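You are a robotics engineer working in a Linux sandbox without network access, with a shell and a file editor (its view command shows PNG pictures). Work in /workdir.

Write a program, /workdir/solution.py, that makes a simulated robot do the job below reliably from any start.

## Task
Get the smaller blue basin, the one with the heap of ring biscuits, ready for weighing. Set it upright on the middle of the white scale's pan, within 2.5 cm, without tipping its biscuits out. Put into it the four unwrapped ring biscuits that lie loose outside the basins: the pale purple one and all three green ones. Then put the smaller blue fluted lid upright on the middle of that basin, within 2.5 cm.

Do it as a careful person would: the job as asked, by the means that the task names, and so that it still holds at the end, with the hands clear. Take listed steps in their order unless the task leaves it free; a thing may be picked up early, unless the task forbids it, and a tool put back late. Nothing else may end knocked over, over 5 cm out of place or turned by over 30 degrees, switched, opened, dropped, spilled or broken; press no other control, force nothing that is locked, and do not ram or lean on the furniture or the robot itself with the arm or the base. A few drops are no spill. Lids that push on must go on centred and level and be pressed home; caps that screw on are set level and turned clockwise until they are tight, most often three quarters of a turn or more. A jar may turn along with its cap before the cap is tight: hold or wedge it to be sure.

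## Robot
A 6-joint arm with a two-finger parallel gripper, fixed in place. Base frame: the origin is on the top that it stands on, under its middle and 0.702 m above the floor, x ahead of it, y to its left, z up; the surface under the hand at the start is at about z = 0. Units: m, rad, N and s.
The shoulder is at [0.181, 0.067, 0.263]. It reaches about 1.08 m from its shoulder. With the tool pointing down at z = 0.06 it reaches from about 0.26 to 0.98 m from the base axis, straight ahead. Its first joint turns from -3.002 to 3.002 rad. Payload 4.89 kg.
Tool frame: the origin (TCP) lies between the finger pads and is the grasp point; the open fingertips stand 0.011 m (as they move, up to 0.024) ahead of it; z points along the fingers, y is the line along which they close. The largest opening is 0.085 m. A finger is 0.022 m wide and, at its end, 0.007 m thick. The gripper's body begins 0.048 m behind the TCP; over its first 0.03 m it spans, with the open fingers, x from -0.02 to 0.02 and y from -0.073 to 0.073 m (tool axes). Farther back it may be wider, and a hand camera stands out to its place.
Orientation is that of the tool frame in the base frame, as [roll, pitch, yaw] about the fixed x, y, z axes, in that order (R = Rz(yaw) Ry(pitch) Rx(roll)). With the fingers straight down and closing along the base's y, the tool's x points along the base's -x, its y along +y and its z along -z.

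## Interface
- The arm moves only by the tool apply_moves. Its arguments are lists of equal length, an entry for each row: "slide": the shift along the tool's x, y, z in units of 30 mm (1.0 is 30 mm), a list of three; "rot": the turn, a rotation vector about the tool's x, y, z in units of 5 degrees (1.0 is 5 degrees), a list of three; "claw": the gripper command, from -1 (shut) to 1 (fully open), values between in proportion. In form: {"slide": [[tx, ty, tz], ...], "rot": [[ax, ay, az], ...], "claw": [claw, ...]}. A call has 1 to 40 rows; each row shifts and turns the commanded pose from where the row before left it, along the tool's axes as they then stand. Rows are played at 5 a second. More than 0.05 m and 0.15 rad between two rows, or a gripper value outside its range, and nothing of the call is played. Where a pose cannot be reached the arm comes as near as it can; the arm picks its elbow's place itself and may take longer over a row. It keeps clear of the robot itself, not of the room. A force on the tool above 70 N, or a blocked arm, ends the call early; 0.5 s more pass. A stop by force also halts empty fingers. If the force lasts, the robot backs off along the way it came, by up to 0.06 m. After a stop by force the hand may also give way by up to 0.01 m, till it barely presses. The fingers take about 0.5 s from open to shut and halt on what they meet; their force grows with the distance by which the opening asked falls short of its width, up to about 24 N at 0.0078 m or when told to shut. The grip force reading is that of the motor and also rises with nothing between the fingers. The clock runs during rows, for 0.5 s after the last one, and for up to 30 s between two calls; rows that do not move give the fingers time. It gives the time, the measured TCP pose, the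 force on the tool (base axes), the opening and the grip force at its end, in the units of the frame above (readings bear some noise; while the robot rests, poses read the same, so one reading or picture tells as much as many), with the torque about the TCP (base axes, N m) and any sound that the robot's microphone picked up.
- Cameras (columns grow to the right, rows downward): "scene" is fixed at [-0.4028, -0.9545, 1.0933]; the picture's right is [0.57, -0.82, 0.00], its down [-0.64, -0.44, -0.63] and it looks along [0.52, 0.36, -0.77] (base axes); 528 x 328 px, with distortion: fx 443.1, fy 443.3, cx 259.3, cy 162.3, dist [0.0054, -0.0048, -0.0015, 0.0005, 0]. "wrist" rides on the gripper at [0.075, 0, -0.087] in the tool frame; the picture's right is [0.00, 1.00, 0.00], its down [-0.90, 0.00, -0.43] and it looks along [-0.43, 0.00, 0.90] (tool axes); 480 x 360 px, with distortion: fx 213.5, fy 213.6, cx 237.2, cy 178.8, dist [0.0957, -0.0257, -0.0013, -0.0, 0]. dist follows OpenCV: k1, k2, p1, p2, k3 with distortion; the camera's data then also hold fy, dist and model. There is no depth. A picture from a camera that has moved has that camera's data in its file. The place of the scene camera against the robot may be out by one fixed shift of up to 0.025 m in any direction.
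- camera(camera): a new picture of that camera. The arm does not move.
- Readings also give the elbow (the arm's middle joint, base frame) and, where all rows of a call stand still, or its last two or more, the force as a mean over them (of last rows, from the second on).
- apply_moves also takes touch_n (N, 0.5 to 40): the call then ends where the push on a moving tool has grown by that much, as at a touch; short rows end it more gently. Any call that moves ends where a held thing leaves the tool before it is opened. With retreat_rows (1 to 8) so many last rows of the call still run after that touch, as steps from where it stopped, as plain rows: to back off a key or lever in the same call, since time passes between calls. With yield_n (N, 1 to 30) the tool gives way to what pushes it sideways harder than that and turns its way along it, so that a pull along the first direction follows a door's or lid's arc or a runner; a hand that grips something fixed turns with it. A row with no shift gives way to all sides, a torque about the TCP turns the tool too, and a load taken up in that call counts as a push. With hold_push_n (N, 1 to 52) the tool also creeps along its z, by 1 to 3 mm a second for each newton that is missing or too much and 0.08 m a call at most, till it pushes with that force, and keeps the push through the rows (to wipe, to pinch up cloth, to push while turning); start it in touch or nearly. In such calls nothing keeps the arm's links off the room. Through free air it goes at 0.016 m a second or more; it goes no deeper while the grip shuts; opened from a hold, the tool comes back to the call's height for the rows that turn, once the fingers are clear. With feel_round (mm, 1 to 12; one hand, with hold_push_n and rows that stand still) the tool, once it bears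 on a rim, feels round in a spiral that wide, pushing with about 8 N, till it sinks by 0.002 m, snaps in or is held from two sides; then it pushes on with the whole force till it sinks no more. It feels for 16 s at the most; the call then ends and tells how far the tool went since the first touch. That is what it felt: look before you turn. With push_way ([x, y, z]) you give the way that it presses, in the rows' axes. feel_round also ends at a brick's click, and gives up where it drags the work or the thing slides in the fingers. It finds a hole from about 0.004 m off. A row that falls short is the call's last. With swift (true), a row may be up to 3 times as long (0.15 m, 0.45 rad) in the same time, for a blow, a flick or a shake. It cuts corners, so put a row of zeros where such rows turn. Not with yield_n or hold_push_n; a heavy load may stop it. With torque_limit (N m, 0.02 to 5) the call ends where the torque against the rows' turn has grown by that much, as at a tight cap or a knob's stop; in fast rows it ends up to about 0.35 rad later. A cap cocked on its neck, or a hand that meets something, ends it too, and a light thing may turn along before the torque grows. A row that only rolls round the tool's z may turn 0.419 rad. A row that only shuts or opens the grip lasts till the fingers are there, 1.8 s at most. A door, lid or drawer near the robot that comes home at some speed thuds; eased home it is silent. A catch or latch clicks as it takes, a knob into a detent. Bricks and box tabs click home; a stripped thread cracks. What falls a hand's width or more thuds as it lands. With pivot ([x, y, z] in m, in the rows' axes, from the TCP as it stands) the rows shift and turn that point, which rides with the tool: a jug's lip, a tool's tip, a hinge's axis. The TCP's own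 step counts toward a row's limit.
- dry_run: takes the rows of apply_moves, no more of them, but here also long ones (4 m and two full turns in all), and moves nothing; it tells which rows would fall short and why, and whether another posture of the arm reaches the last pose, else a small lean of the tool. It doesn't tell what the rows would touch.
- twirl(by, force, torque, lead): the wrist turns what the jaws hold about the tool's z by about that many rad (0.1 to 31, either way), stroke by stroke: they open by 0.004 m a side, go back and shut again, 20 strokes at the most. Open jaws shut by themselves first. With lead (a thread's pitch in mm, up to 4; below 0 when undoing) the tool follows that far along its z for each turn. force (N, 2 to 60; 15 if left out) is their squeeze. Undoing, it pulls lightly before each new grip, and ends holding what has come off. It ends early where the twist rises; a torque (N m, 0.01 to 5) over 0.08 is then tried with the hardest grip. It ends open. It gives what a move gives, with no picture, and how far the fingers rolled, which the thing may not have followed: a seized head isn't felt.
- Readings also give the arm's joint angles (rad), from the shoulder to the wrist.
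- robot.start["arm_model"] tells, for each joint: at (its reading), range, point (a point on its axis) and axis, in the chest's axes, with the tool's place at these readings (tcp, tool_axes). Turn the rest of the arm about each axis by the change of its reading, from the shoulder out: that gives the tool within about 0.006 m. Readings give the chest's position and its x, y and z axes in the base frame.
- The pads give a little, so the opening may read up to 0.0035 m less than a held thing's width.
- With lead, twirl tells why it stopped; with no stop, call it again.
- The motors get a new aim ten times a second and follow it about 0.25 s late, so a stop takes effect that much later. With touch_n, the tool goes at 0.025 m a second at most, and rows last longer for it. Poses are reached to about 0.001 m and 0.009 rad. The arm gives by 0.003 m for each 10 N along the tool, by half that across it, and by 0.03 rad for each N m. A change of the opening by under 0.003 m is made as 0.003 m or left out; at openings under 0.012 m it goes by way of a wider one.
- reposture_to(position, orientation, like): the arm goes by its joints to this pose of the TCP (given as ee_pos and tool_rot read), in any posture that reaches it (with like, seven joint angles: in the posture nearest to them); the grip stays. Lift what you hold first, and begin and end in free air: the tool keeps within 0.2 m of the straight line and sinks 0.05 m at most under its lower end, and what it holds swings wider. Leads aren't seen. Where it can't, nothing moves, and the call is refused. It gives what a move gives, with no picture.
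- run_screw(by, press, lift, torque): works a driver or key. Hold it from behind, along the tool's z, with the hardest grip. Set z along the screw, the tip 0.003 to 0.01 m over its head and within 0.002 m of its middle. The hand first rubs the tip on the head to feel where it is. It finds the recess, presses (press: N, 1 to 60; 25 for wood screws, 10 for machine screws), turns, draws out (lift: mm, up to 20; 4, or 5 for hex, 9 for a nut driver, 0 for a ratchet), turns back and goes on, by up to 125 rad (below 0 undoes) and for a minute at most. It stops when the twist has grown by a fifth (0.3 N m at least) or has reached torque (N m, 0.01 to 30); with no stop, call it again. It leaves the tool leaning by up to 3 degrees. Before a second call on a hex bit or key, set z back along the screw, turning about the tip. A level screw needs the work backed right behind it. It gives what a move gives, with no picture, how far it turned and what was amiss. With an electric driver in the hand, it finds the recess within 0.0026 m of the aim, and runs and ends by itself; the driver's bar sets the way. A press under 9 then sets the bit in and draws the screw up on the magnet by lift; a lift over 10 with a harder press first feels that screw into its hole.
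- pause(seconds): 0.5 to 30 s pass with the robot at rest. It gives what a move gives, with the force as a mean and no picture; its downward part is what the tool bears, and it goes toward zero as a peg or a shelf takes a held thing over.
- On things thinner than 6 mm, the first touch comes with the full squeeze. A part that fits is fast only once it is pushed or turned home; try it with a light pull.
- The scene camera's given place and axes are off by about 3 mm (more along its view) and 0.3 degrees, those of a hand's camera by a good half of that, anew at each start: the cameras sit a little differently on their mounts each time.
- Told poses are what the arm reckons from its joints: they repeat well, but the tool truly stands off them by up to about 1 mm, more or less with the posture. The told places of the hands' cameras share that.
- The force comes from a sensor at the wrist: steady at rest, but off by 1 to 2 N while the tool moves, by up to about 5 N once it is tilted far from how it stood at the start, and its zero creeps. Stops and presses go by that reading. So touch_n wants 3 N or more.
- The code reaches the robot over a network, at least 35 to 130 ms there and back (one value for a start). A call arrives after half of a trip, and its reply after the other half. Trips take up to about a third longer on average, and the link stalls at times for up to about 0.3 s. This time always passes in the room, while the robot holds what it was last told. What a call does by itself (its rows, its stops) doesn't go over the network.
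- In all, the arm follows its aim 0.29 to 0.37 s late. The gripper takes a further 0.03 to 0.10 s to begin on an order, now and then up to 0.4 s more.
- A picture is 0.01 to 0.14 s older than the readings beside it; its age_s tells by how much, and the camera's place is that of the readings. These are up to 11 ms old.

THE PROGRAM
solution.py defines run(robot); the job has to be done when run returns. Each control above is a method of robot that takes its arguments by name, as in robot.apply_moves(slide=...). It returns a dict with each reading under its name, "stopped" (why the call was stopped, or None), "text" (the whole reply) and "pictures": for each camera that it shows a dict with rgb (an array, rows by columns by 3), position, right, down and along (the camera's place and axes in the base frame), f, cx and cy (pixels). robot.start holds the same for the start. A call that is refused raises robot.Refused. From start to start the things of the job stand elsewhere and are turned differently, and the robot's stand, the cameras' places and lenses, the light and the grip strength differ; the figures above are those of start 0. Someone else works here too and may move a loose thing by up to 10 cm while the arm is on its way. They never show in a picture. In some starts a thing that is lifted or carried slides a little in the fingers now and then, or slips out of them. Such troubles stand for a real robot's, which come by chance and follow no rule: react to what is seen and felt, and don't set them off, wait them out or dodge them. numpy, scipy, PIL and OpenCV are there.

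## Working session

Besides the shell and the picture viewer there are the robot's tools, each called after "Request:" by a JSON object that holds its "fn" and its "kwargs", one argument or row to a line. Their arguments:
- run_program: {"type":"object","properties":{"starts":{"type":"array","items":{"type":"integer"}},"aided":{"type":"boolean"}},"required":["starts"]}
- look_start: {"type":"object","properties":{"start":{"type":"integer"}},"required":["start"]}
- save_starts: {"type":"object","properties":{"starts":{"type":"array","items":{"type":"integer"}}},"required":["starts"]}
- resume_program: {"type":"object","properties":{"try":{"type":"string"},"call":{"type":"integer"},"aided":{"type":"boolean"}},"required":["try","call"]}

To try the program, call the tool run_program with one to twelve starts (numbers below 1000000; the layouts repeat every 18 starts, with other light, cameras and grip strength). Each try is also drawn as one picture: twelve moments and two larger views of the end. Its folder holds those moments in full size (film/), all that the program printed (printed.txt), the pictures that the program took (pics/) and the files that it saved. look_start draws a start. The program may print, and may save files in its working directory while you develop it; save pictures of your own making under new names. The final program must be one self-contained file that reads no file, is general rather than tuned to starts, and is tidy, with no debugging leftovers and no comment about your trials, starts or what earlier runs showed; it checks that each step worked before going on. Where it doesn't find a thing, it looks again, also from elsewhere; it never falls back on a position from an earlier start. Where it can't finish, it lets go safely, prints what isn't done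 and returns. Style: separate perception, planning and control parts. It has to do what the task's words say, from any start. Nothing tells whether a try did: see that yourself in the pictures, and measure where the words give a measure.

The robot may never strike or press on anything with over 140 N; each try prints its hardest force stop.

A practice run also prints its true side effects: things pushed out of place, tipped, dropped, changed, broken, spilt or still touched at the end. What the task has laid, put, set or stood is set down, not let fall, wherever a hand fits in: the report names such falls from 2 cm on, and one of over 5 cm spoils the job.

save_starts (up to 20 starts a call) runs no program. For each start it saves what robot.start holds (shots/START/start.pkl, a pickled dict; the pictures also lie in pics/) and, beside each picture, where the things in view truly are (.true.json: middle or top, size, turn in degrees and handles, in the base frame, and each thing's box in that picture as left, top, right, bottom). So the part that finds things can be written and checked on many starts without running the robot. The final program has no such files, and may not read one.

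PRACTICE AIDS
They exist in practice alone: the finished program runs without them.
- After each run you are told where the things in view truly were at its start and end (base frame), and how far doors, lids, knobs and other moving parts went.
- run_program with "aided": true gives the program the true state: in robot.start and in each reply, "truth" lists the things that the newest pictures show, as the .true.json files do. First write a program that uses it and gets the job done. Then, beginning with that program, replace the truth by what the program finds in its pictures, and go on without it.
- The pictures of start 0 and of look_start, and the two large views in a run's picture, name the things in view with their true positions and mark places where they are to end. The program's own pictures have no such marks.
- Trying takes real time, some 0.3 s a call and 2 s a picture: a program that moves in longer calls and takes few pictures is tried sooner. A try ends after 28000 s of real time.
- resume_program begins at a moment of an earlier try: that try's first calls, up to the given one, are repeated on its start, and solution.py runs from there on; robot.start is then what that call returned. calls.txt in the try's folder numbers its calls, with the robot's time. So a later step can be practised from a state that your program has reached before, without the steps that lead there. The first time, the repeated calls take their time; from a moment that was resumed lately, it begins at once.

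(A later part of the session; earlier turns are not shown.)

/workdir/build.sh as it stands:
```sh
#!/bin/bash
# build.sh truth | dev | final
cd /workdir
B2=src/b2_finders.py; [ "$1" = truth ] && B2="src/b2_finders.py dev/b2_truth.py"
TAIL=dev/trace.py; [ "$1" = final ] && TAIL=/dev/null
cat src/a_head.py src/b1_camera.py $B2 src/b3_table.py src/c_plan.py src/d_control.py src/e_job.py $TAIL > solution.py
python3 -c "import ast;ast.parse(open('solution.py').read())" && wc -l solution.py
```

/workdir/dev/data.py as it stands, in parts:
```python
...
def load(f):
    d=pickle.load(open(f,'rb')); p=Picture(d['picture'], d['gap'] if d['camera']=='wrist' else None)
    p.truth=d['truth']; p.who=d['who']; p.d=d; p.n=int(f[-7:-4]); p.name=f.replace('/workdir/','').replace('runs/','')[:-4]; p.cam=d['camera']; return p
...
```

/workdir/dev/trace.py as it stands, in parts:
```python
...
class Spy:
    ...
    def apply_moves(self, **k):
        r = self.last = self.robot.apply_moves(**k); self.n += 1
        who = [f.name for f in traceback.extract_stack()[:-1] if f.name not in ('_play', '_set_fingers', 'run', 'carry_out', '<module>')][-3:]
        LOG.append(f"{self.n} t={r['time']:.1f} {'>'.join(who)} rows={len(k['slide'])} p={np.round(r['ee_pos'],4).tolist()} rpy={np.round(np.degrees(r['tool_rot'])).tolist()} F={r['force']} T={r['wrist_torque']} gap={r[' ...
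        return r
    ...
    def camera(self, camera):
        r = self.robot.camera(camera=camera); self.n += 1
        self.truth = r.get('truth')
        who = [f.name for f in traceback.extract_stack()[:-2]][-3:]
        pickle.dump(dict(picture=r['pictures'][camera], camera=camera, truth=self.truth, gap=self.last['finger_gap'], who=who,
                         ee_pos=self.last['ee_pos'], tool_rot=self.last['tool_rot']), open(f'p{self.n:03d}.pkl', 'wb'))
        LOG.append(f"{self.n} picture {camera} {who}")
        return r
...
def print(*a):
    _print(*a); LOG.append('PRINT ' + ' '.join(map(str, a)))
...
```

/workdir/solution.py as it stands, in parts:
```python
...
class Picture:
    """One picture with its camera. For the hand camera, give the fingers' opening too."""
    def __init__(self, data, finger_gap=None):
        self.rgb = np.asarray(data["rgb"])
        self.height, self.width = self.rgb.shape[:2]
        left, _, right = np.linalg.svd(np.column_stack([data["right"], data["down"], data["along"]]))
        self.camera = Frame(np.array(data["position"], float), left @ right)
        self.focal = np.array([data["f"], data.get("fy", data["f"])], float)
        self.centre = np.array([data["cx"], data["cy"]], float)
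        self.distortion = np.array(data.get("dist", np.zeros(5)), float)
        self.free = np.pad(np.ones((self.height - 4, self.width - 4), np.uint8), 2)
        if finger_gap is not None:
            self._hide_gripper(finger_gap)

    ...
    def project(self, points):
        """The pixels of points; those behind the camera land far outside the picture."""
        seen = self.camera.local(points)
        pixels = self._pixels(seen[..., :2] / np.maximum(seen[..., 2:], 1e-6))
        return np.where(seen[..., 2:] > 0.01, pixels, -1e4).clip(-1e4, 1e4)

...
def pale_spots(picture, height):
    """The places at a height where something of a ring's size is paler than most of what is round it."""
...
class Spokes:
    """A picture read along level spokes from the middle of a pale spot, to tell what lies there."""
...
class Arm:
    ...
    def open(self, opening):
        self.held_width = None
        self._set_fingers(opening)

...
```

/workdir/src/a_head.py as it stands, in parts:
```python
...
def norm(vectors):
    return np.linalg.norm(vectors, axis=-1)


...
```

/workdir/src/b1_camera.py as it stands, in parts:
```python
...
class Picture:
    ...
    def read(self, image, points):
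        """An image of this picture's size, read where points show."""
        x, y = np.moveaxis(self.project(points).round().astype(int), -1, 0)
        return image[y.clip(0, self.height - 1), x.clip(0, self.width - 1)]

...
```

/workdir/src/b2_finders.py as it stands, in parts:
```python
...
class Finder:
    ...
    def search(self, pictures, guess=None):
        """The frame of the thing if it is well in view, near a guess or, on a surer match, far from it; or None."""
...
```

Request:
{"fn": "run_program", "kwargs": {
  "starts": [180018,180037,180056,180075,180094,180113,180132,180151,180170]
}}

```text
start 180018: the program ran to its end; ended at 375 s after 228 calls; force stops 0; side effects: none; picture: runs/047_start180018/film.png
truly, at the start (base frame, m): small serving basin middle [0.379, -0.406, 0.034], turned 135.0 degrees; scale pan top [0.16, -0.8, 0.043], turned 16.0 degrees; ring biscuit middle [0.578, -0.38, 0.007], turned -92.0 degrees; ring biscuit middle [0.674, -0.535, 0.008], turned -13.0 degrees; ring biscuit middle [0.187, -0.581, 0.014], turned 149.0 degrees; ring biscuit middle [0.478, -0.485, 0.008], turned 17.0 degrees; small fluted lid middle [0.335, -0.73, 0.028], turned 132.0 degrees; ring biscuit middle [0.317, -0.427, 0.019], turned -38.0 degrees; ring biscuit middle [0.349, -0.404, 0.026], turned -145.0 degrees; ring biscuit middle [0.376, -0.429, 0.03], turned 149.0 degrees; ring biscuit middle [0.335, -0.412, 0.011], turned 32.0 degrees; ring biscuit middle [0.361, -0.452, 0.011], turned -28.0 degrees; ring biscuit middle [0.369, -0.397, 0.011], turned -74.0 degrees; crumpled film bag middle [0.096, -0.424, 0.008], its own corners [[0.086, -0.357, 0.008], [0.032, -0.401, 0.009], [0.101, -0.487, 0.007], [0.156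, -0.443, 0.007]], 100% lying open; ring biscuit middle [0.394, -0.415, 0.017], turned -118.0 degrees; ring biscuit middle [0.42, -0.403, 0.025], turned 81.0 degrees
truly, at the end (base frame, m): small serving basin middle [0.161, -0.798, 0.077], turned -164.0 degrees; small fluted lid middle [0.162, -0.797, 0.125], turned -164.0 degrees; digital scale middle [0.164, -0.815, 0.024], turned 16.0 degrees; scale power key middle [0.135, -0.902, 0.033], slid to -0.0 (shut 0.0, open 0.002); rubber scrap middle [0.165, -0.637, 0.008], turned 135.0 degrees; wallet flap middle [0.009, -0.807, 0.026], turned to -0.0 degrees (shut 0.0, open 175.0); paper receipt middle [0.007, -0.777, 0.019], its own corners [[0.048, -0.759, 0.019], [0.017, -0.733, 0.019], [-0.035, -0.795, 0.019], [-0.004, -0.82, 0.019]], 100% lying open; leather wallet middle [0.005, -0.81, 0.013], turned 132.0 degrees; ring biscuit packet middle [0.034, -0.925, 0.015], turned 144.0 degrees; ring biscuit packet middle [0.045, -0.965, 0.026], turned -171.0 degrees; four-ring packet middle [0.408, -0.62, 0.012], turned 131.0 degrees; phone neck holder middle [0.175, -1.073, 0.015], turned 135.0 degrees; ring biscuit packet middle [-0.016, -0.927, 0.023], turned -172.0 degrees; full carrier bag middle [0.517, -0.651, 0.029], turned 123.0 degrees
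truly, parts that move: scale tare key slides from 0 (shut) to 2 (open) mm: -0 at the start, -0 to -0 on the way, -0 at the end; scale power key slides from 0 (shut) to 2 (open) mm: -0 at the start, -0 to -0 on the way, -0 at the end; wallet flap turns from 0 (shut) to 175 (open) degrees: -0 at the start, -0 to -0 on the way, -0 at the end
The job is done.

start 180037: the program ran to its end; ended at 343 s after 217 calls; force stops 0; side effects: none; picture: runs/047_start180037/film.png
truly, at the start (base frame, m): small serving basin middle [0.343, -0.442, 0.034], turned 135.0 degrees; scale pan top [0.124, -0.836, 0.043], turned 16.0 degrees; ring biscuit middle [0.414, -0.537, 0.007], turned -92.0 degrees; ring biscuit middle [0.571, -0.539, 0.008], turned -64.0 degrees; ring biscuit middle [0.219, -0.559, 0.014], turned 93.0 degrees; ring biscuit middle [0.524, -0.469, 0.008], turned 112.0 degrees; small fluted lid middle [0.3, -0.766, 0.028], turned 132.0 degrees; ring biscuit middle [0.281, -0.462, 0.019], turned -38.0 degrees; crumpled film bag middle [0.06, -0.46, 0.008], its own corners [[0.051, -0.392, 0.008], [-0.004, -0.436, 0.009], [0.066, -0.522, 0.007], [0.12, -0.478, 0.007]], 100% lying open; ring biscuit middle [0.313, -0.439, 0.026], turned -145.0 degrees; ring biscuit middle [0.341, -0.465, 0.03], turned 149.0 degrees; ring biscuit middle [0.3, -0.448, 0.011], turned 32.0 degrees; ring biscuit middle [0.325, -0.488, 0.011], turned -28.0 degrees; ring biscuit middle [0.333, -0.433, 0.011], turned -74.0 degrees; rubber scrap middle [0.129, -0.673, 0.008], turned 135.0 degrees; ring biscuit middle [0.359, -0.45, 0.017], turned -118.0 degrees
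truly, at the end (base frame, m): small serving basin middle [0.127, -0.84, 0.077], turned -165.0 degrees; small fluted lid middle [0.129, -0.838, 0.125], turned -165.0 degrees; digital scale middle [0.128, -0.851, 0.024], turned 16.0 degrees; scale power key middle [0.099, -0.938, 0.033], slid to -0.0 (shut 0.0, open 0.002); wallet flap middle [-0.027, -0.843, 0.026], turned to -0.0 degrees (shut 0.0, open 175.0); paper receipt middle [-0.029, -0.812, 0.019], its own corners [[0.012, -0.794, 0.019], [-0.018, -0.769, 0.019], [-0.07, -0.83, 0.019], [-0.039, -0.856, 0.019]], 100% lying open; scale tare key middle [0.199, -0.909, 0.033], slid to -0.0 (shut 0.0, open 0.002); ring biscuit packet middle [-0.002, -0.96, 0.015], turned 144.0 degrees; ring biscuit packet middle [-0.073, -0.927, 0.023], turned 173.0 degrees; rubber scrap middle [0.129, -0.673, 0.008], turned 135.0 degrees; ring biscuit packet middle [0.01, -1.001, 0.026], turned -171.0 degrees; ring biscuit packet middle [-0.051, -0.962, 0.023], turned -172.0 degrees; ring biscuit packet middle [-0.068, -1.036, 0.045], turned -128.0 degrees; four-ring packet middle [-0.111, -0.976, 0.03], turned 156.0 degrees; ring biscuit packet middle [-0.064, -1.026, 0.029], turned 169.0 degrees; four-ring packet middle [-0.129, -0.944, 0.014], turned 133.0 degrees
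truly, parts that move: scale tare key slides from 0 (shut) to 2 (open) mm: -0 at the start, -0 to -0 on the way, -0 at the end; wallet flap turns from 0 (shut) to 175 (open) degrees: -0 at the start, -0 to -0 on the way, -0 at the end; scale power key slides from 0 (shut) to 2 (open) mm: -0 at the start, -0 to -0 on the way, -0 at the end
The job is done.

start 180056: the program ran to its end; ended at 348 s after 216 calls; force stops 0; side effects: none; picture: runs/047_start180056/film.png
truly, at the start (base frame, m): small serving basin middle [0.414, -0.442, 0.034], turned 135.0 degrees; scale pan top [0.195, -0.836, 0.043], turned 16.0 degrees; ring biscuit middle [0.494, -0.571, 0.007], turned -124.0 degrees; ring biscuit middle [0.622, -0.491, 0.008], turned -71.0 degrees; ring biscuit middle [0.239, -0.506, 0.014], turned 114.0 degrees; ring biscuit middle [0.6, -0.421, 0.008], turned -55.0 degrees; small fluted lid middle [0.371, -0.766, 0.028], turned 132.0 degrees; large fluted lid middle [-0.201, -0.635, 0.27], turned 126.0 degrees; crumpled film bag middle [0.131, -0.46, 0.008], its own corners [[0.121, -0.392, 0.008], [0.067, -0.436, 0.009], [0.137, -0.522, 0.007], [0.191, -0.478, 0.007]], 100% lying open; top peel-off strip middle [-0.25, -0.464, 0.251], its own corners [[-0.218, -0.479, 0.252], [-0.278, -0.443, 0.251], [-0.282, -0.449, 0.251], [-0.222, -0.485, 0.252]], 100% lying open; spare self-seal bag middle [-0.275, -0.509, 0.25], its own corners [[-0.216, -0.475, 0.249], [-0.278, -0.442, 0.249], [-0.33, -0.539, 0.25], [-0.269, -0.572, 0.251]], 100% lying open; top self-seal bag middle [-0.276, -0.506, 0.252], its own corners [[-0.216, -0.475, 0.251], [-0.275, -0.438, 0.251], [-0.333, -0.532, 0.252], [-0.274, -0.569, 0.252]], 100%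 lying open; spare self-seal bag middle [-0.276, -0.512, 0.248], its own corners [[-0.218, -0.477, 0.248], [-0.28, -0.444, 0.248], [-0.331, -0.542, 0.248], [-0.269, -0.575, 0.248]], 100% lying open; spare self-seal bag middle [-0.278, -0.508, 0.249], its own corners [[-0.217, -0.479, 0.249], [-0.275, -0.44, 0.248], [-0.336, -0.532, 0.249], [-0.278, -0.571, 0.249]], 100% lying open; spare self-seal bag middle [-0.279, -0.511, 0.247], its own corners [[-0.219, -0.48, 0.247], [-0.278, -0.443, 0.247], [-0.337, -0.537, 0.247], [-0.277, -0.574, 0.247]], 100% lying open; rubber scrap middle [0.2, -0.673, 0.008], turned 135.0 degrees
truly, at the end (base frame, m): small serving basin middle [0.194, -0.836, 0.077], turned -164.0 degrees; small fluted lid middle [0.192, -0.837, 0.125], turned -163.0 degrees; digital scale middle [0.199, -0.851, 0.024], turned 16.0 degrees; scale tare key middle [0.27, -0.909, 0.033], slid to -0.0 (shut 0.0, open 0.002); scale power key middle [0.17, -0.938, 0.033], slid to -0.0 (shut 0.0, open 0.002); rubber scrap middle [0.2, -0.673, 0.008], turned 135.0 degrees; wallet flap middle [0.044, -0.843, 0.026], turned to -0.0 degrees (shut 0.0, open 175.0); paper receipt middle [0.042, -0.812, 0.019], its own corners [[0.083, -0.794, 0.019], [0.052, -0.769, 0.019], [0.001, -0.83, 0.019], [0.031, -0.856, 0.019]], 100% lying open; leather wallet middle [0.04, -0.846, 0.013], turned 132.0 degrees; ring biscuit packet middle [0.069, -0.96, 0.015], turned 144.0 degrees; ring biscuit packet middle [0.081, -1.001, 0.026], turned -171.0 degrees; four-ring packet middle [0.443, -0.655, 0.012], turned 132.0 degrees; ring biscuit packet middle [0.019, -0.962, 0.023], turned -172.0 degrees; ring biscuit packet middle [-0.003, -0.927, 0.023], turned 173.0 degrees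; phone neck holder middle [0.211, -1.109, 0.015], turned 135.0 degrees; full carrier bag middle [0.553, -0.686, 0.029], turned 123.0 degrees
truly, parts that move: wallet flap turns from 0 (shut) to 175 (open) degrees: -0 at the start, -0 to -0 on the way, -0 at the end; scale tare key slides from 0 (shut) to 2 (open) mm: -0 at the start, -0 to -0 on the way, -0 at the end; scale power key slides from 0 (shut) to 2 (open) mm: -0 at the start, -0 to -0 on the way, -0 at the end
The job is done.

start 180075: the program ran to its end; ended at 389 s after 231 calls; force stops 0; side effects: none; picture: runs/047_start180075/film.png
truly, at the start (base frame, m): small serving basin middle [0.414, -0.442, 0.034], turned 135.0 degrees; scale pan top [0.195, -0.836, 0.043], turned 16.0 degrees; ring biscuit middle [0.484, -0.571, 0.007], turned 66.0 degrees; ring biscuit middle [0.767, -0.583, 0.008], turned -179.0 degrees; ring biscuit middle [0.081, -0.601, 0.014], turned -31.0 degrees; ring biscuit middle [0.541, -0.493, 0.008], turned -161.0 degrees; small fluted lid middle [0.371, -0.766, 0.028], turned 132.0 degrees; ring biscuit middle [0.455, -0.439, 0.025], turned 81.0 degrees; ring biscuit middle [0.412, -0.465, 0.03], turned 149.0 degrees; ring biscuit middle [0.43, -0.45, 0.017], turned -118.0 degrees; ring biscuit middle [0.464, -0.424, 0.011], turned 129.0 degrees; ring biscuit middle [0.384, -0.439, 0.026], turned -145.0 degrees; ring biscuit middle [0.404, -0.433, 0.011], turned -74.0 degrees; ring biscuit middle [0.396, -0.488, 0.011], turned -28.0 degrees; ring biscuit middle [0.37, -0.448, 0.011], turned 32.0 degrees; ring biscuit middle [0.352, -0.462, 0.019], turned -38.0 degrees
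truly, at the end (base frame, m): small serving basin middle [0.196, -0.838, 0.077], turned -164.0 degrees; small fluted lid middle [0.198, -0.838, 0.125], turned -163.0 degrees; digital scale middle [0.199, -0.851, 0.024], turned 16.0 degrees; scale power key middle [0.17, -0.938, 0.033], slid to -0.0 (shut 0.0, open 0.002); wallet flap middle [0.044, -0.843, 0.026], turned to -0.0 degrees (shut 0.0, open 175.0); paper receipt middle [0.042, -0.812, 0.019], its own corners [[0.083, -0.794, 0.019], [0.052, -0.769, 0.019], [0.001, -0.83, 0.019], [0.031, -0.856, 0.019]], 100% lying open; leather wallet middle [0.04, -0.846, 0.013], turned 132.0 degrees; ring biscuit packet middle [0.069, -0.96, 0.015], turned 144.0 degrees; ring biscuit packet middle [0.081, -1.001, 0.026], turned -171.0 degrees; phone neck holder middle [0.211, -1.109, 0.015], turned 135.0 degrees; ring biscuit packet middle [0.019, -0.962, 0.023], turned -172.0 degrees; four-ring packet middle [0.443, -0.656, 0.012], turned 130.0 degrees; full carrier bag middle [0.551, -0.687, 0.029], turned 123.0 degrees
truly, parts that move: wallet flap turns from 0 (shut) to 175 (open) degrees: -0 at the start, -0 to -0 on the way, -0 at the end; scale tare key slides from 0 (shut) to 2 (open) mm: -0 at the start, -0 to -0 on the way, -0 at the end; scale power key slides from 0 (shut) to 2 (open) mm: -0 at the start, -0 to -0 on the way, -0 at the end
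The job is done.

start 180094: the program ran to its end; ended at 355 s after 219 calls; force stops 0; side effects: none; picture: runs/047_start180094/film.png
truly, at the start (base frame, m): small serving basin middle [0.414, -0.442, 0.034], turned 135.0 degrees; scale pan top [0.195, -0.836, 0.043], turned 16.0 degrees; ring biscuit middle [0.545, -0.523, 0.007], turned -137.0 degrees; ring biscuit middle [0.738, -0.643, 0.008], turned 171.0 degrees; ring biscuit middle [0.236, -0.602, 0.014], turned -126.0 degrees; ring biscuit middle [0.566, -0.335, 0.008], turned -118.0 degrees; small fluted lid middle [0.371, -0.766, 0.028], turned 132.0 degrees
truly, at the end (base frame, m): small serving basin middle [0.188, -0.841, 0.077], turned -163.0 degrees; small fluted lid middle [0.19, -0.841, 0.125], turned -163.0 degrees; digital scale middle [0.199, -0.851, 0.024], turned 16.0 degrees; scale tare key middle [0.27, -0.909, 0.033], slid to -0.0 (shut 0.0, open 0.002); rubber scrap middle [0.2, -0.673, 0.008], turned 135.0 degrees; wallet flap middle [0.044, -0.843, 0.026], turned to -0.0 degrees (shut 0.0, open 175.0); paper receipt middle [0.042, -0.812, 0.019], its own corners [[0.083, -0.794, 0.019], [0.052, -0.769, 0.019], [0.001, -0.83, 0.019], [0.031, -0.856, 0.019]], 100% lying open; leather wallet middle [0.04, -0.846, 0.013], turned 132.0 degrees; ring biscuit packet middle [0.069, -0.96, 0.015], turned 144.0 degrees; ring biscuit packet middle [0.081, -1.001, 0.026], turned -171.0 degrees; ring biscuit packet middle [-0.003, -0.927, 0.023], turned 173.0 degrees; ring biscuit packet middle [0.019, -0.962, 0.023], turned -172.0 degrees; four-ring packet middle [0.443, -0.656, 0.012], turned 130.0 degrees; phone neck holder middle [0.211, -1.109, 0.015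], turned 135.0 degrees; ring biscuit packet middle [0.003, -1.036, 0.045], turned -128.0 degrees; ring biscuit packet middle [0.007, -1.026, 0.029], turned 169.0 degrees
truly, parts that move: scale tare key slides from 0 (shut) to 2 (open) mm: -0 at the start, -0 to -0 on the way, -0 at the end; wallet flap turns from 0 (shut) to 175 (open) degrees: -0 at the start, -0 to -0 on the way, -0 at the end
The job is done.

start 180113: the program ran to its end; ended at 352 s after 222 calls; force stops 0; side effects: none; picture: runs/047_start180113/film.png
truly, at the start (base frame, m): small serving basin middle [0.414, -0.442, 0.034], turned 135.0 degrees; scale pan top [0.195, -0.836, 0.043], turned 16.0 degrees; ring biscuit middle [0.543, -0.485, 0.007], turned 63.0 degrees; ring biscuit middle [0.702, -0.53, 0.008], turned 157.0 degrees; ring biscuit middle [0.112, -0.561, 0.014], turned -85.0 degrees; ring biscuit middle [0.598, -0.425, 0.008], turned -36.0 degrees; small fluted lid middle [0.371, -0.766, 0.028], turned 132.0 degrees; ring biscuit middle [0.384, -0.439, 0.026], turned -145.0 degrees; ring biscuit middle [0.404, -0.433, 0.011], turned -74.0 degrees; ring biscuit middle [0.455, -0.439, 0.025], turned 81.0 degrees; ring biscuit middle [0.412, -0.465, 0.03], turned 149.0 degrees; ring biscuit middle [0.37, -0.448, 0.011], turned 32.0 degrees; ring biscuit middle [0.352, -0.462, 0.019], turned -38.0 degrees; ring biscuit middle [0.43, -0.45, 0.017], turned -118.0 degrees; ring biscuit middle [0.464, -0.424, 0.011], turned 129.0 degrees; ring biscuit middle [0.396, -0.488, 0.011], turned -28.0 degrees
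truly, at the end (base frame, m): small serving basin middle [0.196, -0.839, 0.077], turned 14.0 degrees; small fluted lid middle [0.198, -0.837, 0.125], turned -166.0 degrees; digital scale middle [0.199, -0.851, 0.024], turned 16.0 degrees; scale power key middle [0.17, -0.938, 0.033], slid to -0.0 (shut 0.0, open 0.002); rubber scrap middle [0.2, -0.673, 0.008], turned 135.0 degrees; wallet flap middle [0.044, -0.843, 0.026], turned to -0.0 degrees (shut 0.0, open 175.0); paper receipt middle [0.042, -0.812, 0.019], its own corners [[0.083, -0.794, 0.019], [0.052, -0.769, 0.019], [0.001, -0.83, 0.019], [0.031, -0.856, 0.019]], 100% lying open; leather wallet middle [0.04, -0.846, 0.013], turned 132.0 degrees; ring biscuit packet middle [0.069, -0.96, 0.015], turned 144.0 degrees; ring biscuit packet middle [0.081, -1.001, 0.026], turned -171.0 degrees; four-ring packet middle [0.443, -0.656, 0.012], turned 131.0 degrees; ring biscuit packet middle [0.019, -0.962, 0.023], turned -172.0 degrees; phone neck holder middle [0.211, -1.109, 0.015], turned 135.0 degrees; full carrier bag middle [0.553, -0.686, 0.029], turned 123.0 degrees
truly, parts that move: wallet flap turns from 0 (shut) to 175 (open) degrees: -0 at the start, -0 to -0 on the way, -0 at the end; scale tare key slides from 0 (shut) to 2 (open) mm: -0 at the start, -0 to -0 on the way, -0 at the end; scale power key slides from 0 (shut) to 2 (open) mm: -0 at the start, -0 to -0 on the way, -0 at the end
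The job is done.

start 180132: the program ran to its end; ended at 403 s after 236 calls; force stops 0; side effects: none; picture: runs/047_start180132/film.png
truly, at the start (base frame, m): small serving basin middle [0.555, -0.019, 0.034], turned -180.0 degrees; scale pan top [0.679, -0.453, 0.043], turned 61.0 degrees; ring biscuit middle [0.675, 0.022, 0.007], turned -156.0 degrees; ring biscuit middle [0.797, 0.095, 0.008], turned -68.0 degrees; ring biscuit middle [0.344, -0.302, 0.014], turned -123.0 degrees; ring biscuit middle [0.602, 0.161, 0.008], turned -43.0 degrees; small fluted lid middle [0.753, -0.28, 0.028], turned 177.0 degrees; ring biscuit middle [0.57, -0.038, 0.03], turned -166.0 degrees; ring biscuit middle [0.532, -0.039, 0.026], turned -100.0 degrees; ring biscuit middle [0.582, 0.012, 0.025], turned 126.0 degrees; ring biscuit middle [0.526, -0.078, 0.019], turned 7.0 degrees; ring biscuit middle [0.572, -0.015, 0.017], turned -73.0 degrees; ring biscuit middle [0.529, -0.055, 0.011], turned 77.0 degrees; ring biscuit middle [0.542, -0.02, 0.011], turned -29.0 degrees; ring biscuit middle [0.575, -0.065, 0.011], turned 17.0 degrees; ring biscuit middle [0.578, 0.028, 0.011], turned 174.0 degrees
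truly, at the end (base frame, m): small serving basin middle [0.678, -0.459, 0.077], turned -119.0 degrees; small fluted lid middle [0.679, -0.459, 0.125], turned -121.0 degrees; digital scale middle [0.692, -0.462, 0.024], turned 61.0 degrees; wallet flap middle [0.577, -0.565, 0.026], turned to -0.0 degrees (shut 0.0, open 175.0); paper receipt middle [0.554, -0.545, 0.019], its own corners [[0.57, -0.503, 0.019], [0.531, -0.507, 0.019], [0.538, -0.586, 0.019], [0.577, -0.583, 0.019]], 100% lying open; ring biscuit packet middle [0.678, -0.63, 0.015], turned -171.0 degrees; leather wallet middle [0.577, -0.569, 0.013], turned 177.0 degrees; ring biscuit packet middle [0.715, -0.651, 0.026], turned -126.0 degrees; phone neck holder middle [0.883, -0.635, 0.015], turned -180.0 degrees; ring biscuit packet middle [0.644, -0.667, 0.023], turned -127.0 degrees; four-ring packet middle [0.727, -0.15, 0.012], turned 177.0 degrees; full carrier bag middle [0.826, -0.097, 0.029], turned 168.0 degrees; ring biscuit packet middle [0.772, -0.773, 0.015], turned -166.0 degrees; four-ring packet middle [0.509, -0.712, 0.013], turned -179.0 degrees
truly, parts that move: scale tare key slides from 0 (shut) to 2 (open) mm: -0 at the start, -0 to -0 on the way, -0 at the end; scale power key slides from 0 (shut) to 2 (open) mm: -0 at the start, -0 to -0 on the way, -0 at the end; wallet flap turns from 0 (shut) to 175 (open) degrees: -0 at the start, -0 to -0 on the way, -0 at the end
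The job is done.

start 180151: the program ran to its end; ended at 382 s after 234 calls; force stops 0; side effects: none; picture: runs/047_start180151/film.png
truly, at the start (base frame, m): small serving basin middle [0.355, -0.019, 0.034], turned -180.0 degrees; scale pan top [0.479, -0.453, 0.043], turned 61.0 degrees; ring biscuit middle [0.5, -0.03, 0.007], turned 180.0 degrees; ring biscuit middle [0.534, 0.061, 0.008], turned -91.0 degrees; ring biscuit middle [0.243, -0.568, 0.014], turned 71.0 degrees; ring biscuit middle [0.478, 0.162, 0.008], turned -86.0 degrees; small fluted lid middle [0.553, -0.28, 0.028], turned 177.0 degrees; full carrier bag middle [0.625, -0.097, 0.029], turned 168.0 degrees; lid middle [0.82, 0.08, 0.059], turned -90.0 degrees; four-ring packet middle [0.527, -0.153, 0.012], turned 173.0 degrees; ring biscuit middle [0.382, 0.012, 0.025], turned 126.0 degrees; ring biscuit middle [0.37, -0.038, 0.03], turned -166.0 degrees; food box middle [0.82, 0.08, 0.03], turned -90.0 degrees; ring biscuit middle [0.375, -0.065, 0.011], turned 17.0 degrees; ring biscuit middle [0.332, -0.039, 0.026], turned -100.0 degrees; lid middle [0.98, 0.06, 0.167], turned -180.0 degrees
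truly, at the end (base frame, m): small serving basin middle [0.478, -0.459, 0.077], turned -122.0 degrees; small fluted lid middle [0.478, -0.457, 0.125], turned -121.0 degrees; digital scale middle [0.492, -0.461, 0.024], turned 61.0 degrees; rubber scrap middle [0.367, -0.334, 0.008], turned 180.0 degrees; wallet flap middle [0.377, -0.565, 0.026], turned to -0.0 degrees (shut 0.0, open 175.0); paper receipt middle [0.354, -0.545, 0.019], its own corners [[0.37, -0.503, 0.019], [0.331, -0.507, 0.019], [0.338, -0.586, 0.019], [0.377, -0.583, 0.019]], 100% lying open; leather wallet middle [0.377, -0.569, 0.013], turned 177.0 degrees; ring biscuit packet middle [0.478, -0.63, 0.015], turned -171.0 degrees; ring biscuit packet middle [0.515, -0.651, 0.026], turned -126.0 degrees; phone neck holder middle [0.683, -0.635, 0.015], turned -180.0 degrees; ring biscuit packet middle [0.444, -0.667, 0.023], turned -127.0 degrees; four-ring packet middle [0.527, -0.15, 0.012], turned 176.0 degrees; ring biscuit packet middle [0.404, -0.658, 0.023], turned -142.0 degrees; full carrier bag middle [0.626, -0.096, 0.029], turned 168.0 degrees; ring biscuit packet middle [0.485, -0.731, 0.045], turned -83.0 degrees; ring biscuit packet middle [0.48, -0.721, 0.029], turned -146.0 degrees
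truly, parts that move: scale tare key slides from 0 (shut) to 2 (open) mm: -0 at the start, -0 to -0 on the way, -0 at the end; scale power key slides from 0 (shut) to 2 (open) mm: -0 at the start, -0 to -0 on the way, -0 at the end; wallet flap turns from 0 (shut) to 175 (open) degrees: -0 at the start, -0 to -0 on the way, -0 at the end
The job is done.

start 180170: the program ran to its end; ended at 467 s after 316 calls; force stops 0; side effects: none; picture: runs/047_start180170/film.png
truly, at the start (base frame, m): small serving basin middle [0.414, -0.442, 0.034], turned 135.0 degrees; scale pan top [0.195, -0.836, 0.043], turned 16.0 degrees; ring biscuit middle [0.455, -0.566, 0.007], turned 52.0 degrees; ring biscuit middle [0.644, -0.77, 0.008], turned -60.0 degrees; ring biscuit middle [0.165, -0.603, 0.014], turned -131.0 degrees; ring biscuit middle [0.549, -0.515, 0.008], turned -132.0 degrees; small fluted lid middle [0.371, -0.766, 0.028], turned 132.0 degrees; ring biscuit middle [0.384, -0.439, 0.026], turned -145.0 degrees; ring biscuit middle [0.412, -0.465, 0.03], turned 149.0 degrees; ring biscuit middle [0.455, -0.439, 0.025], turned 81.0 degrees; ring biscuit middle [0.352, -0.462, 0.019], turned -38.0 degrees; ring biscuit middle [0.43, -0.45, 0.017], turned -118.0 degrees; ring biscuit middle [0.404, -0.433, 0.011], turned -74.0 degrees; ring biscuit middle [0.37, -0.448, 0.011], turned 32.0 degrees; ring biscuit middle [0.464, -0.424, 0.011], turned 129.0 degrees; ring biscuit middle [0.396, -0.488, 0.011], turned -28.0 degrees
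truly, at the end (base frame, m): small serving basin middle [0.196, -0.842, 0.077], turned -165.0 degrees; small fluted lid middle [0.198, -0.843, 0.125], turned -165.0 degrees; digital scale middle [0.199, -0.851, 0.024], turned 16.0 degrees; rubber scrap middle [0.2, -0.673, 0.008], turned 135.0 degrees; wallet flap middle [0.044, -0.843, 0.026], turned to -0.0 degrees (shut 0.0, open 175.0); paper receipt middle [0.042, -0.812, 0.019], its own corners [[0.083, -0.794, 0.019], [0.052, -0.769, 0.019], [0.001, -0.83, 0.019], [0.031, -0.856, 0.019]], 100% lying open; leather wallet middle [0.04, -0.846, 0.013], turned 132.0 degrees; ring biscuit packet middle [0.069, -0.96, 0.015], turned 144.0 degrees; ring biscuit packet middle [0.081, -1.001, 0.026], turned -171.0 degrees; four-ring packet middle [0.443, -0.655, 0.012], turned 132.0 degrees; phone neck holder middle [0.211, -1.109, 0.015], turned 135.0 degrees; full carrier bag middle [0.553, -0.686, 0.029], turned 123.0 degrees; crumpled film bag middle [0.131, -0.46, 0.008], its own corners [[0.121, -0.392, 0.008], [0.067, -0.436, 0.009], [0.137, -0.522, 0.007], [0.191, -0.478, 0.007]], 100% lying open
truly, parts that move: wallet flap turns from 0 (shut) to 175 (open) degrees: -0 at the start, -0 to -0 on the way, -0 at the end; scale tare key slides from 0 (shut) to 2 (open) mm: -0 at the start, -0 to -0 on the way, -0 at the end
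Looking again, as the fingers stopped at 0.032 m instead of 0.036 m.
Looking again, as the fingers stopped at 0.032 m instead of 0.036 m.
Looking again, as what was held slipped out of the fingers.
Looking again, as what was held slipped out of the fingers.
Looking again, as the fingers stopped at 0.032 m instead of 0.036 m.
The job is done.
```

```bash
cd /workdir && cp solution.py dev/final_v2.py && ./build.sh dev && python3 - <<'E'
import glob,json,cv2,numpy as np,importlib.util,sys
spec=importlib.util.spec_from_file_location('s','/workdir/dev/final_v2.py'); s=importlib.util.module_from_spec(spec); sys.modules['s']=s; spec.loader.exec_module(s)
tiles=[]
for f in sorted(glob.glob('runs/047_start180170/pics/*_wrist.png')):
    c=json.load(open(f[:-4]+'.json')); 
    if c['position'][2]>0.19: continue
    c['rgb']=cv2.imread(f)[...,::-1].copy(); p=s.Picture(c,0.056)
    for spot in s.pale_spots(p,0.0105):
        k=s.Spokes(p,spot)
        u=p.project(k.middle)
        if k.is_ring and abs(u[0]-240)<25:
            print(f[-13:-10],np.round(k.middle,4),k.colour,round(k.radius*1000,2),k.width,np.round(k.tint,2),np.round(c['position'],3),np.round(c['right'],2))
            x,y=u.astype(int); t=cv2.resize(cv2.imread(f)[y-60:y+60,x-70:x+70],None,fx=2,fy=2,interpolation=cv2.INTER_CUBIC); cv2.putText(t,f[-13:-10],(4,16),0,0.55,(0,255,255),2); tiles.append(t)
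while len(tiles)%5: tiles.append(tiles[0]*0)
cv2.imwrite('view/g180170.png',np.vstack([np.hstack(tiles[k:k+5]) for k in range(0,len(tiles),5)]))
E
```

```text
1761 solution.py
051 [ 0.4343 -0.4287  0.0105] purple 17.73 0.0336 [5.01 5.08 5.12] [ 0.57  -0.492  0.178] [ 0.58 -0.58 -0.57]
093 [ 0.1665 -0.6052  0.0105] green 19.63 0.0363 [4.93 5.11 4.96] [ 0.11  -0.55   0.171] [0.71 0.71 0.  ]
127 [ 0.4552 -0.5658  0.0105] purple 16.68 0.0336 [5.02 5.02 5.11] [ 0.382 -0.565  0.164] [-0.  1.  0.]
162 [ 0.5498 -0.5156  0.0105] green 18.6 0.0363 [5.01 5.21 5.05] [ 0.478 -0.534  0.165] [-0.25  0.97 -0.  ]
197 [ 0.6443 -0.7706  0.0105] green 18.28 0.0363 [4.76 4.97 4.76] [ 0.549 -0.714  0.138] [ 0.5   0.86 -0.  ]
215 [ 0.6449 -0.7724  0.0105] green 18.43 0.0363 [4.68 4.89 4.68] [ 0.548 -0.716  0.142] [ 0.5   0.87 -0.  ]
233 [ 0.6458 -0.7737  0.0105] green 18.36 0.0363 [4.79 4.98 4.78] [ 0.548 -0.718  0.142] [ 0.5   0.87 -0.  ]
233 [ 0.7779 -0.8511  0.0105] green 15.65 0.0363 [4.91 5.06 4.94] [ 0.548 -0.718  0.142] [ 0.5   0.87 -0.  ]
258 [ 0.6486 -0.7755  0.0105] green 18.27 0.0363 [4.75 4.96 4.76] [ 0.552 -0.719  0.139] [ 0.5   0.87 -0.  ]
258 [ 0.7799 -0.8525  0.0105] green 14.76 0.0363 [4.9  5.04 4.92] [ 0.552 -0.719  0.139] [ 0.5   0.87 -0.  ]
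281 [ 0.6493 -0.7764  0.0105] green 18.74 0.0363 [4.78 4.98 4.77] [ 0.552 -0.721  0.142] [ 0.5   0.87 -0.  ]
281 [ 0.7792 -0.8519  0.0105] green 14.82 0.0363 [4.91 5.05 4.93] [ 0.552 -0.721  0.142] [ 0.5   0.87 -0.  ]
299 [ 0.6494 -0.778   0.0105] green 18.38 0.0363 [4.76 4.97 4.77] [ 0.572 -0.699  0.14 ] [0.71 0.71 0.  ]
```

View /workdir/view/g180170.png

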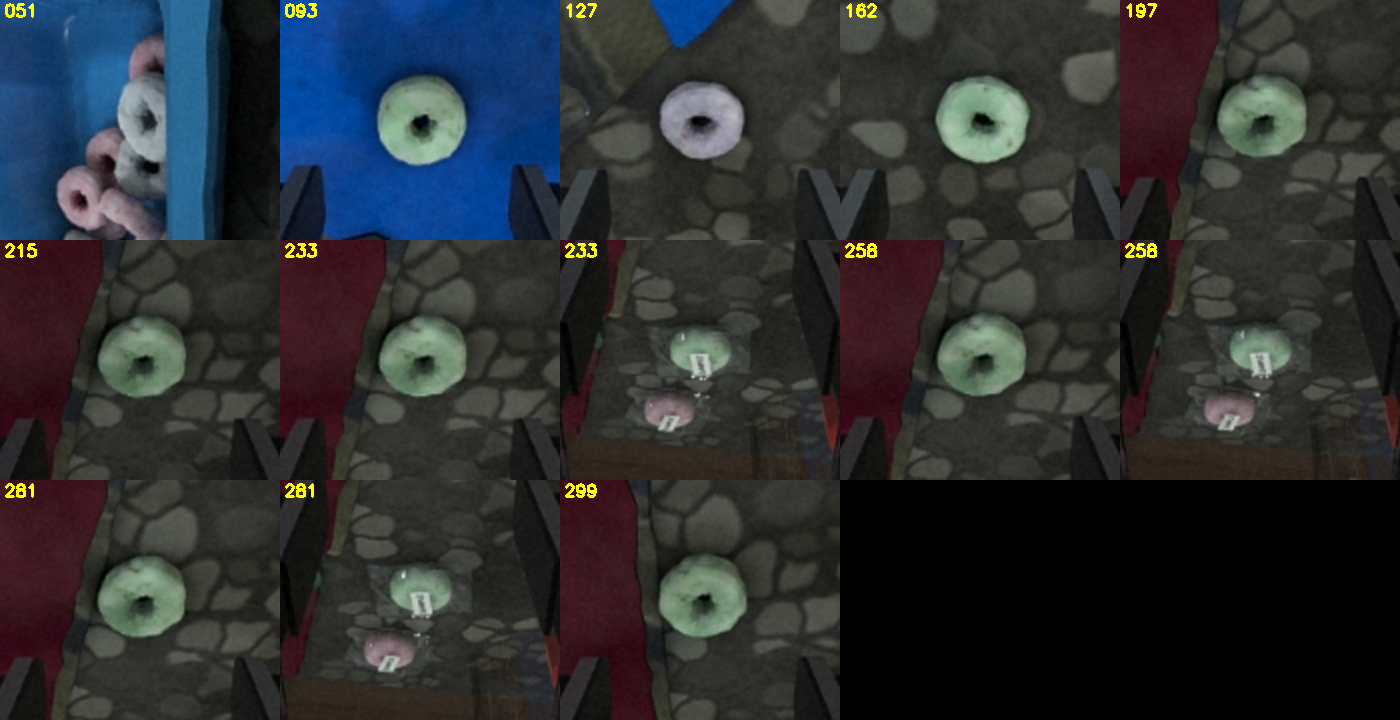

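```bash
cd /workdir && sed -n 152,172p runs/047_start180170/calls.txt | tr '\n' ';'; cat > solution.py <<'E'
import numpy as np
from scipy.spatial.transform import Rotation
def show(tag, r):
    print(tag, np.round(r['ee_pos'],4), np.round(np.degrees(r['tool_rot']),1), r['force'], r['finger_gap'], r['finger_force'], r.get('stopped'))
def truth(robot, r):
    R = Rotation.from_euler('xyz', r['tool_rot']).as_matrix()
    for t in robot.camera(camera='wrist')['truth']:
        if t['name'] == 'ring biscuit': print('   ', t['centre'], 'in tool', np.round(1000*(np.array(t['centre'])-r['ee_pos'])@R,1), t.get('tilt'))
def run(robot):
    Z=[0,0,0]; r=robot.start; show('start', r); truth(robot, r)
    for mm in (33.6, 38, 31):
        r = robot.apply_moves(slide=[Z]*2, rot=[Z]*2, claw=[2*mm/85-1]*2); show(mm, r); truth(robot, r)
E
```

```text
152 232.4 s apply_moves;153 232.7 s dry_run;154 234.4 s apply_moves;155 234.5 s camera;156 236.0 s apply_moves;157 236.0 s camera;158 237.6 s dry_run;159 240.5 s apply_moves;160 240.5 s camera;161 242.0 s apply_moves;162 242.1 s camera;163 244.4 s apply_moves;164 244.8 s dry_run;165 246.8 s apply_moves;166 246.9 s camera;167 248.7 s apply_moves;168 251.1 s apply_moves;169 252.7 s apply_moves;170 254.0 s apply_moves;171 255.3 s apply_moves;172 256.7 s apply_moves;
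```

Request:
{"fn": "resume_program", "kwargs": {
  "try": "047_start180170",
  "call": 169,
  "aided": true
}}

```text
start 180170: the program ran to its end; ended at 257 s after 7 calls; force stops 0; side effects: biscuit is still touched; picture: runs/048_start180170/film.png
truly, at the start (base frame, m): small serving basin middle [0.414, -0.442, 0.034], turned 135.0 degrees; scale pan top [0.195, -0.836, 0.043], turned 16.0 degrees; ring biscuit middle [0.455, -0.566, 0.007], turned 52.0 degrees; ring biscuit middle [0.644, -0.77, 0.008], turned -60.0 degrees; ring biscuit middle [0.165, -0.603, 0.014], turned -131.0 degrees; ring biscuit middle [0.549, -0.515, 0.008], turned -132.0 degrees; small fluted lid middle [0.371, -0.766, 0.028], turned 132.0 degrees; ring biscuit middle [0.384, -0.439, 0.026], turned -145.0 degrees; ring biscuit middle [0.412, -0.465, 0.03], turned 149.0 degrees; ring biscuit middle [0.455, -0.439, 0.025], turned 81.0 degrees; ring biscuit middle [0.352, -0.462, 0.019], turned -38.0 degrees; ring biscuit middle [0.43, -0.45, 0.017], turned -118.0 degrees; ring biscuit middle [0.404, -0.433, 0.011], turned -74.0 degrees; ring biscuit middle [0.37, -0.448, 0.011], turned 32.0 degrees; ring biscuit middle [0.464, -0.424, 0.011], turned 129.0 degrees; ring biscuit middle [0.396, -0.488, 0.011], turned -28.0 degrees
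truly, at the end (base frame, m): small serving basin middle [0.195, -0.842, 0.077], turned -165.0 degrees; scale pan top [0.195, -0.836, 0.043], turned 16.0 degrees; ring biscuit middle [0.165, -0.823, 0.068], turned 67.0 degrees; ring biscuit middle [0.645, -0.771, 0.008], turned -60.0 degrees; ring biscuit middle [0.153, -0.816, 0.053], turned -65.0 degrees; ring biscuit middle [0.194, -0.815, 0.076], turned -118.0 degrees; small fluted lid middle [0.371, -0.766, 0.028], turned 132.0 degrees; full carrier bag middle [0.55, -0.688, 0.029], turned 123.0 degrees; sample packet middle [0.768, -0.845, 0.009], turned 155.0 degrees; food box middle [0.813, -0.7, 0.03], turned -135.0 degrees; lid middle [0.813, -0.7, 0.059], turned -135.0 degrees; sample packet middle [0.831, -0.908, 0.009], turned 135.0 degrees; four-ring packet middle [0.442, -0.657, 0.012], turned 128.0 degrees; glass storage jar middle [0.912, -0.827, 0.082], turned 135.0 degrees; lid middle [0.912, -0.827, 0.167], turned 135.0 degrees; ring biscuit middle [0.224, -0.803, 0.062], turned 122.0 degrees
truly, parts that move: wallet flap turns from 0 (shut) to 175 (open) degrees: -0 at the start, -0 to -0 on the way, -0 at the end; scale tare key slides from 0 (shut) to 2 (open) mm: -0 at the start, -0 to -0 on the way, -0 at the end
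start [ 0.6441 -0.7708  0.0332] [-179.9   15.7  150.2] [-0.2, 0.5, -0.4] 0.0565 0.1 None
    [0.165, -0.823, 0.068] in tool [ 366.  -283.4 -138.6] 29
    [0.644, -0.77, 0.008] in tool [ 7.3  0.7 24.1] 0
    [0.153, -0.816, 0.053] in tool [ 383.4 -283.3 -127.9] 0
    [0.194, -0.815, 0.076] in tool [ 343.4 -262.1 -140.6] 16
33.6 [ 0.6443 -0.771   0.0342] [-179.9   15.8  150.2] [-0.3, 0.5, 2.0] 0.034 1.1 None
    [0.165, -0.823, 0.068] in tool [ 366.2 -283.3 -138.4] 29
    [0.644, -0.771, 0.008] in tool [ 7.4 -0.1 25.1] 0
    [0.153, -0.816, 0.053] in tool [ 383.7 -283.2 -127.8] 0
    [0.194, -0.815, 0.076] in tool [ 343.7 -262.  -140.4] 16
38 [ 0.6441 -0.7709  0.0335] [-179.9   15.8  150.2] [-0.2, 0.2, -0.4] 0.038 0.0 None
    [0.165, -0.823, 0.068] in tool [ 365.8 -283.3 -139. ] 29
    [0.644, -0.771, 0.008] in tool [ 7.  -0.1 24.5] 0
    [0.153, -0.816, 0.053] in tool [ 383.3 -283.2 -128.4] 0
    [0.194, -0.815, 0.076] in tool [ 343.3 -262.  -141. ] 16
31 [ 0.6442 -0.7711  0.035 ] [-179.9   15.8  150.2] [-0.1, 0.2, 2.3] 0.0323 2.8 None
    [0.165, -0.823, 0.068] in tool [ 366.4 -283.2 -137.6] 29
    [0.645, -0.771, 0.008] in tool [ 6.7  0.5 26.2] 0
    [0.153, -0.816, 0.053] in tool [ 383.9 -283.1 -127. ] 0
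    [0.194, -0.815, 0.076] in tool [ 343.8 -261.9 -139.6] 16
```

```bash
cd /workdir && cat > dev/depth.py <<'E'
import sys,re,glob,pickle,numpy as np
from scipy.spatial.transform import Rotation
rows=[]
for d in sorted(sum([glob.glob('/workdir/runs/'+p+'_*') for p in sys.argv[1:]],[])):
    try: L=open(d+'/log.txt').read().split('\n')
    except FileNotFoundError: continue
    for k,l in enumerate(L):
        if 'glance_at_ring' in l:
            n=int(l.split()[0])
            try: T=pickle.load(open(f'{d}/p{n:03d}.pkl','rb'))['truth'] or []
            except FileNotFoundError: continue
            G=[m for m in L[k+1:k+12] if 'grip_gently' in m]
            R=[t for t in T if t['name']=='ring biscuit']
            if not G or not R: continue
            p=np.array(eval(re.search(r'p=(\[.*?\])',G[0]).group(1))); rpy=eval(re.search(r'rpy=(\[.*?\])',G[0]).group(1))
            t=min(R,key=lambda t:np.linalg.norm(np.subtract(t['centre'],p)[:2]))
            q=1000*np.subtract(t['centre'],p)@Rotation.from_euler('xyz',rpy,degrees=True).as_matrix()
            seen=re.findall(r'[gp] \[([^\]]*)\]',L[k+1]); seen=[np.array(s.split(),float) for s in seen]
            s=min(seen,key=lambda s:np.linalg.norm((s-p)[:2]))
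            rows.append((round(23.7-q[2],1),round(q[0],1),round(q[1],1),int(rpy[1]),int(d.split('start')[1])%18,t['centre'],round(1000*(s[2]+0.0075-t['centre'][2]),1)))
rows.sort(); print(len(rows),'tip beyond middle: pct',np.percentile([r[0] for r in rows],[0,5,25,50,75,100]),'side',np.percentile([abs(r[2]) for r in rows],[50,90,100]),'z err',np.percentile([r[6] for r in rows],[0,5,50,95,100]))
for r in rows[:12]: print(*r)
E
python3 dev/depth.py 01? 02[0-3] 042; cat > solution.py <<'E'
import numpy as np
from scipy.spatial.transform import Rotation
def show(tag, r):
    R = Rotation.from_euler('xyz', r['tool_rot']).as_matrix()
    print(tag, np.round(r['ee_pos'],4), r['force'], r['finger_gap'], r['finger_force'], np.round(1000*(np.array([0.644,-0.77,0.008])-r['ee_pos'])@R,1))
def run(robot):
    Z=[0,0,0]; r=robot.start; show('start', r)
    for mm in (48, 44, 41):
        c=2*mm/85-1
        r = robot.apply_moves(slide=[[0,0,-0.1],Z,Z], rot=[Z]*3, claw=[c]*3)
        r = robot.apply_moves(slide=[[0,0,2.5/30]]*8, rot=[Z]*8, claw=[c]*8, touch_n=3.0); show(mm, r)
E
```

```text
221 tip beyond middle: pct [-1.   3.9  5.   5.7  6.1  8. ] side [0.9 2.  3.7] z err [-5.5 -2.5  1.5  5.5  8.5]
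-1.0 2.5 -0.8 16 8 [0.644, -0.77, 0.008] 3.5
-0.3 3.3 -0.8 16 8 [0.644, -0.77, 0.008] 0.5
2.3 1.8 0.2 0 10 [0.111, -0.635, 0.014] -0.5
2.5 -2.0 2.0 16 15 [0.103, -0.338, 0.014] 4.5
2.7 2.2 0.5 24 4 [0.566, -0.335, 0.008] 4.5
2.9 -7.1 0.7 -32 4 [0.273, -0.721, 0.012] -1.5
3.3 -5.5 -0.6 -38 17 [0.004, -0.689, 0.014] -0.5
3.6 -5.4 -0.3 -38 17 [0.004, -0.689, 0.014] -2.5
3.7 -0.3 -0.1 8 4 [0.738, -0.643, 0.008] 3.5
3.8 4.9 0.3 24 12 [0.667, -0.753, 0.008] -0.5
3.9 2.7 -1.3 16 8 [0.573, -0.808, 0.014] 1.5
3.9 5.6 1.3 16 10 [0.61, -0.773, 0.008] 2.5
```

Request:
{"fn": "resume_program", "kwargs": {
  "try": "047_start180170",
  "call": 168
}}

```text
start 180170: the program ran to its end; ended at 259 s after 6 calls; force stops 0; side effects: none; picture: runs/049_start180170/film.png
truly, at the start (base frame, m): small serving basin middle [0.414, -0.442, 0.034], turned 135.0 degrees; scale pan top [0.195, -0.836, 0.043], turned 16.0 degrees; ring biscuit middle [0.455, -0.566, 0.007], turned 52.0 degrees; ring biscuit middle [0.644, -0.77, 0.008], turned -60.0 degrees; ring biscuit middle [0.165, -0.603, 0.014], turned -131.0 degrees; ring biscuit middle [0.549, -0.515, 0.008], turned -132.0 degrees; small fluted lid middle [0.371, -0.766, 0.028], turned 132.0 degrees; ring biscuit middle [0.384, -0.439, 0.026], turned -145.0 degrees; ring biscuit middle [0.412, -0.465, 0.03], turned 149.0 degrees; ring biscuit middle [0.455, -0.439, 0.025], turned 81.0 degrees; ring biscuit middle [0.352, -0.462, 0.019], turned -38.0 degrees; ring biscuit middle [0.43, -0.45, 0.017], turned -118.0 degrees; ring biscuit middle [0.404, -0.433, 0.011], turned -74.0 degrees; ring biscuit middle [0.37, -0.448, 0.011], turned 32.0 degrees; ring biscuit middle [0.464, -0.424, 0.011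], turned 129.0 degrees; ring biscuit middle [0.396, -0.488, 0.011], turned -28.0 degrees
truly, at the end (base frame, m): small serving basin middle [0.195, -0.842, 0.077], turned -165.0 degrees; scale pan top [0.195, -0.836, 0.043], turned 16.0 degrees; ring biscuit middle [0.165, -0.823, 0.068], turned 67.0 degrees; ring biscuit middle [0.644, -0.77, 0.008], turned -60.0 degrees; ring biscuit middle [0.153, -0.816, 0.053], turned -65.0 degrees; ring biscuit middle [0.194, -0.815, 0.076], turned -118.0 degrees; small fluted lid middle [0.371, -0.766, 0.028], turned 132.0 degrees; full carrier bag middle [0.55, -0.688, 0.029], turned 123.0 degrees; sample packet middle [0.768, -0.845, 0.009], turned 155.0 degrees; food box middle [0.813, -0.7, 0.03], turned -135.0 degrees; lid middle [0.813, -0.7, 0.059], turned -135.0 degrees; sample packet middle [0.831, -0.908, 0.009], turned 135.0 degrees; four-ring packet middle [0.442, -0.657, 0.012], turned 128.0 degrees; glass storage jar middle [0.912, -0.827, 0.082], turned 135.0 degrees; lid middle [0.912, -0.827, 0.167], turned 135.0 degrees; ring biscuit middle [0.224, -0.803, 0.062], turned 122.0 degrees
truly, parts that move: wallet flap turns from 0 (shut) to 175 (open) degrees: -0 at the start, -0 to -0 on the way, -0 at the end; scale tare key slides from 0 (shut) to 2 (open) mm: -0 at the start, -0 to -0 on the way, -0 at the end
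start [ 0.6454 -0.7713  0.0275] [0.7, -0.7, 1.5] 0.0567 0.7 [ 7.1  0.5 18.3]
48 [ 0.6452 -0.7711  0.029 ] [0.1, -0.5, 0.3] 0.0487 0.1 [ 7.2  0.4 19.8]
44 [ 0.6447 -0.7709  0.0296] [0.1, 0.6, 0.3] 0.0437 0.1 [ 6.9  0.5 20.5]
41 [ 0.6451 -0.7709  0.03  ] [0.5, 0.7, 1.3] 0.0403 0.0 [ 7.3  0.4 20.8]
```

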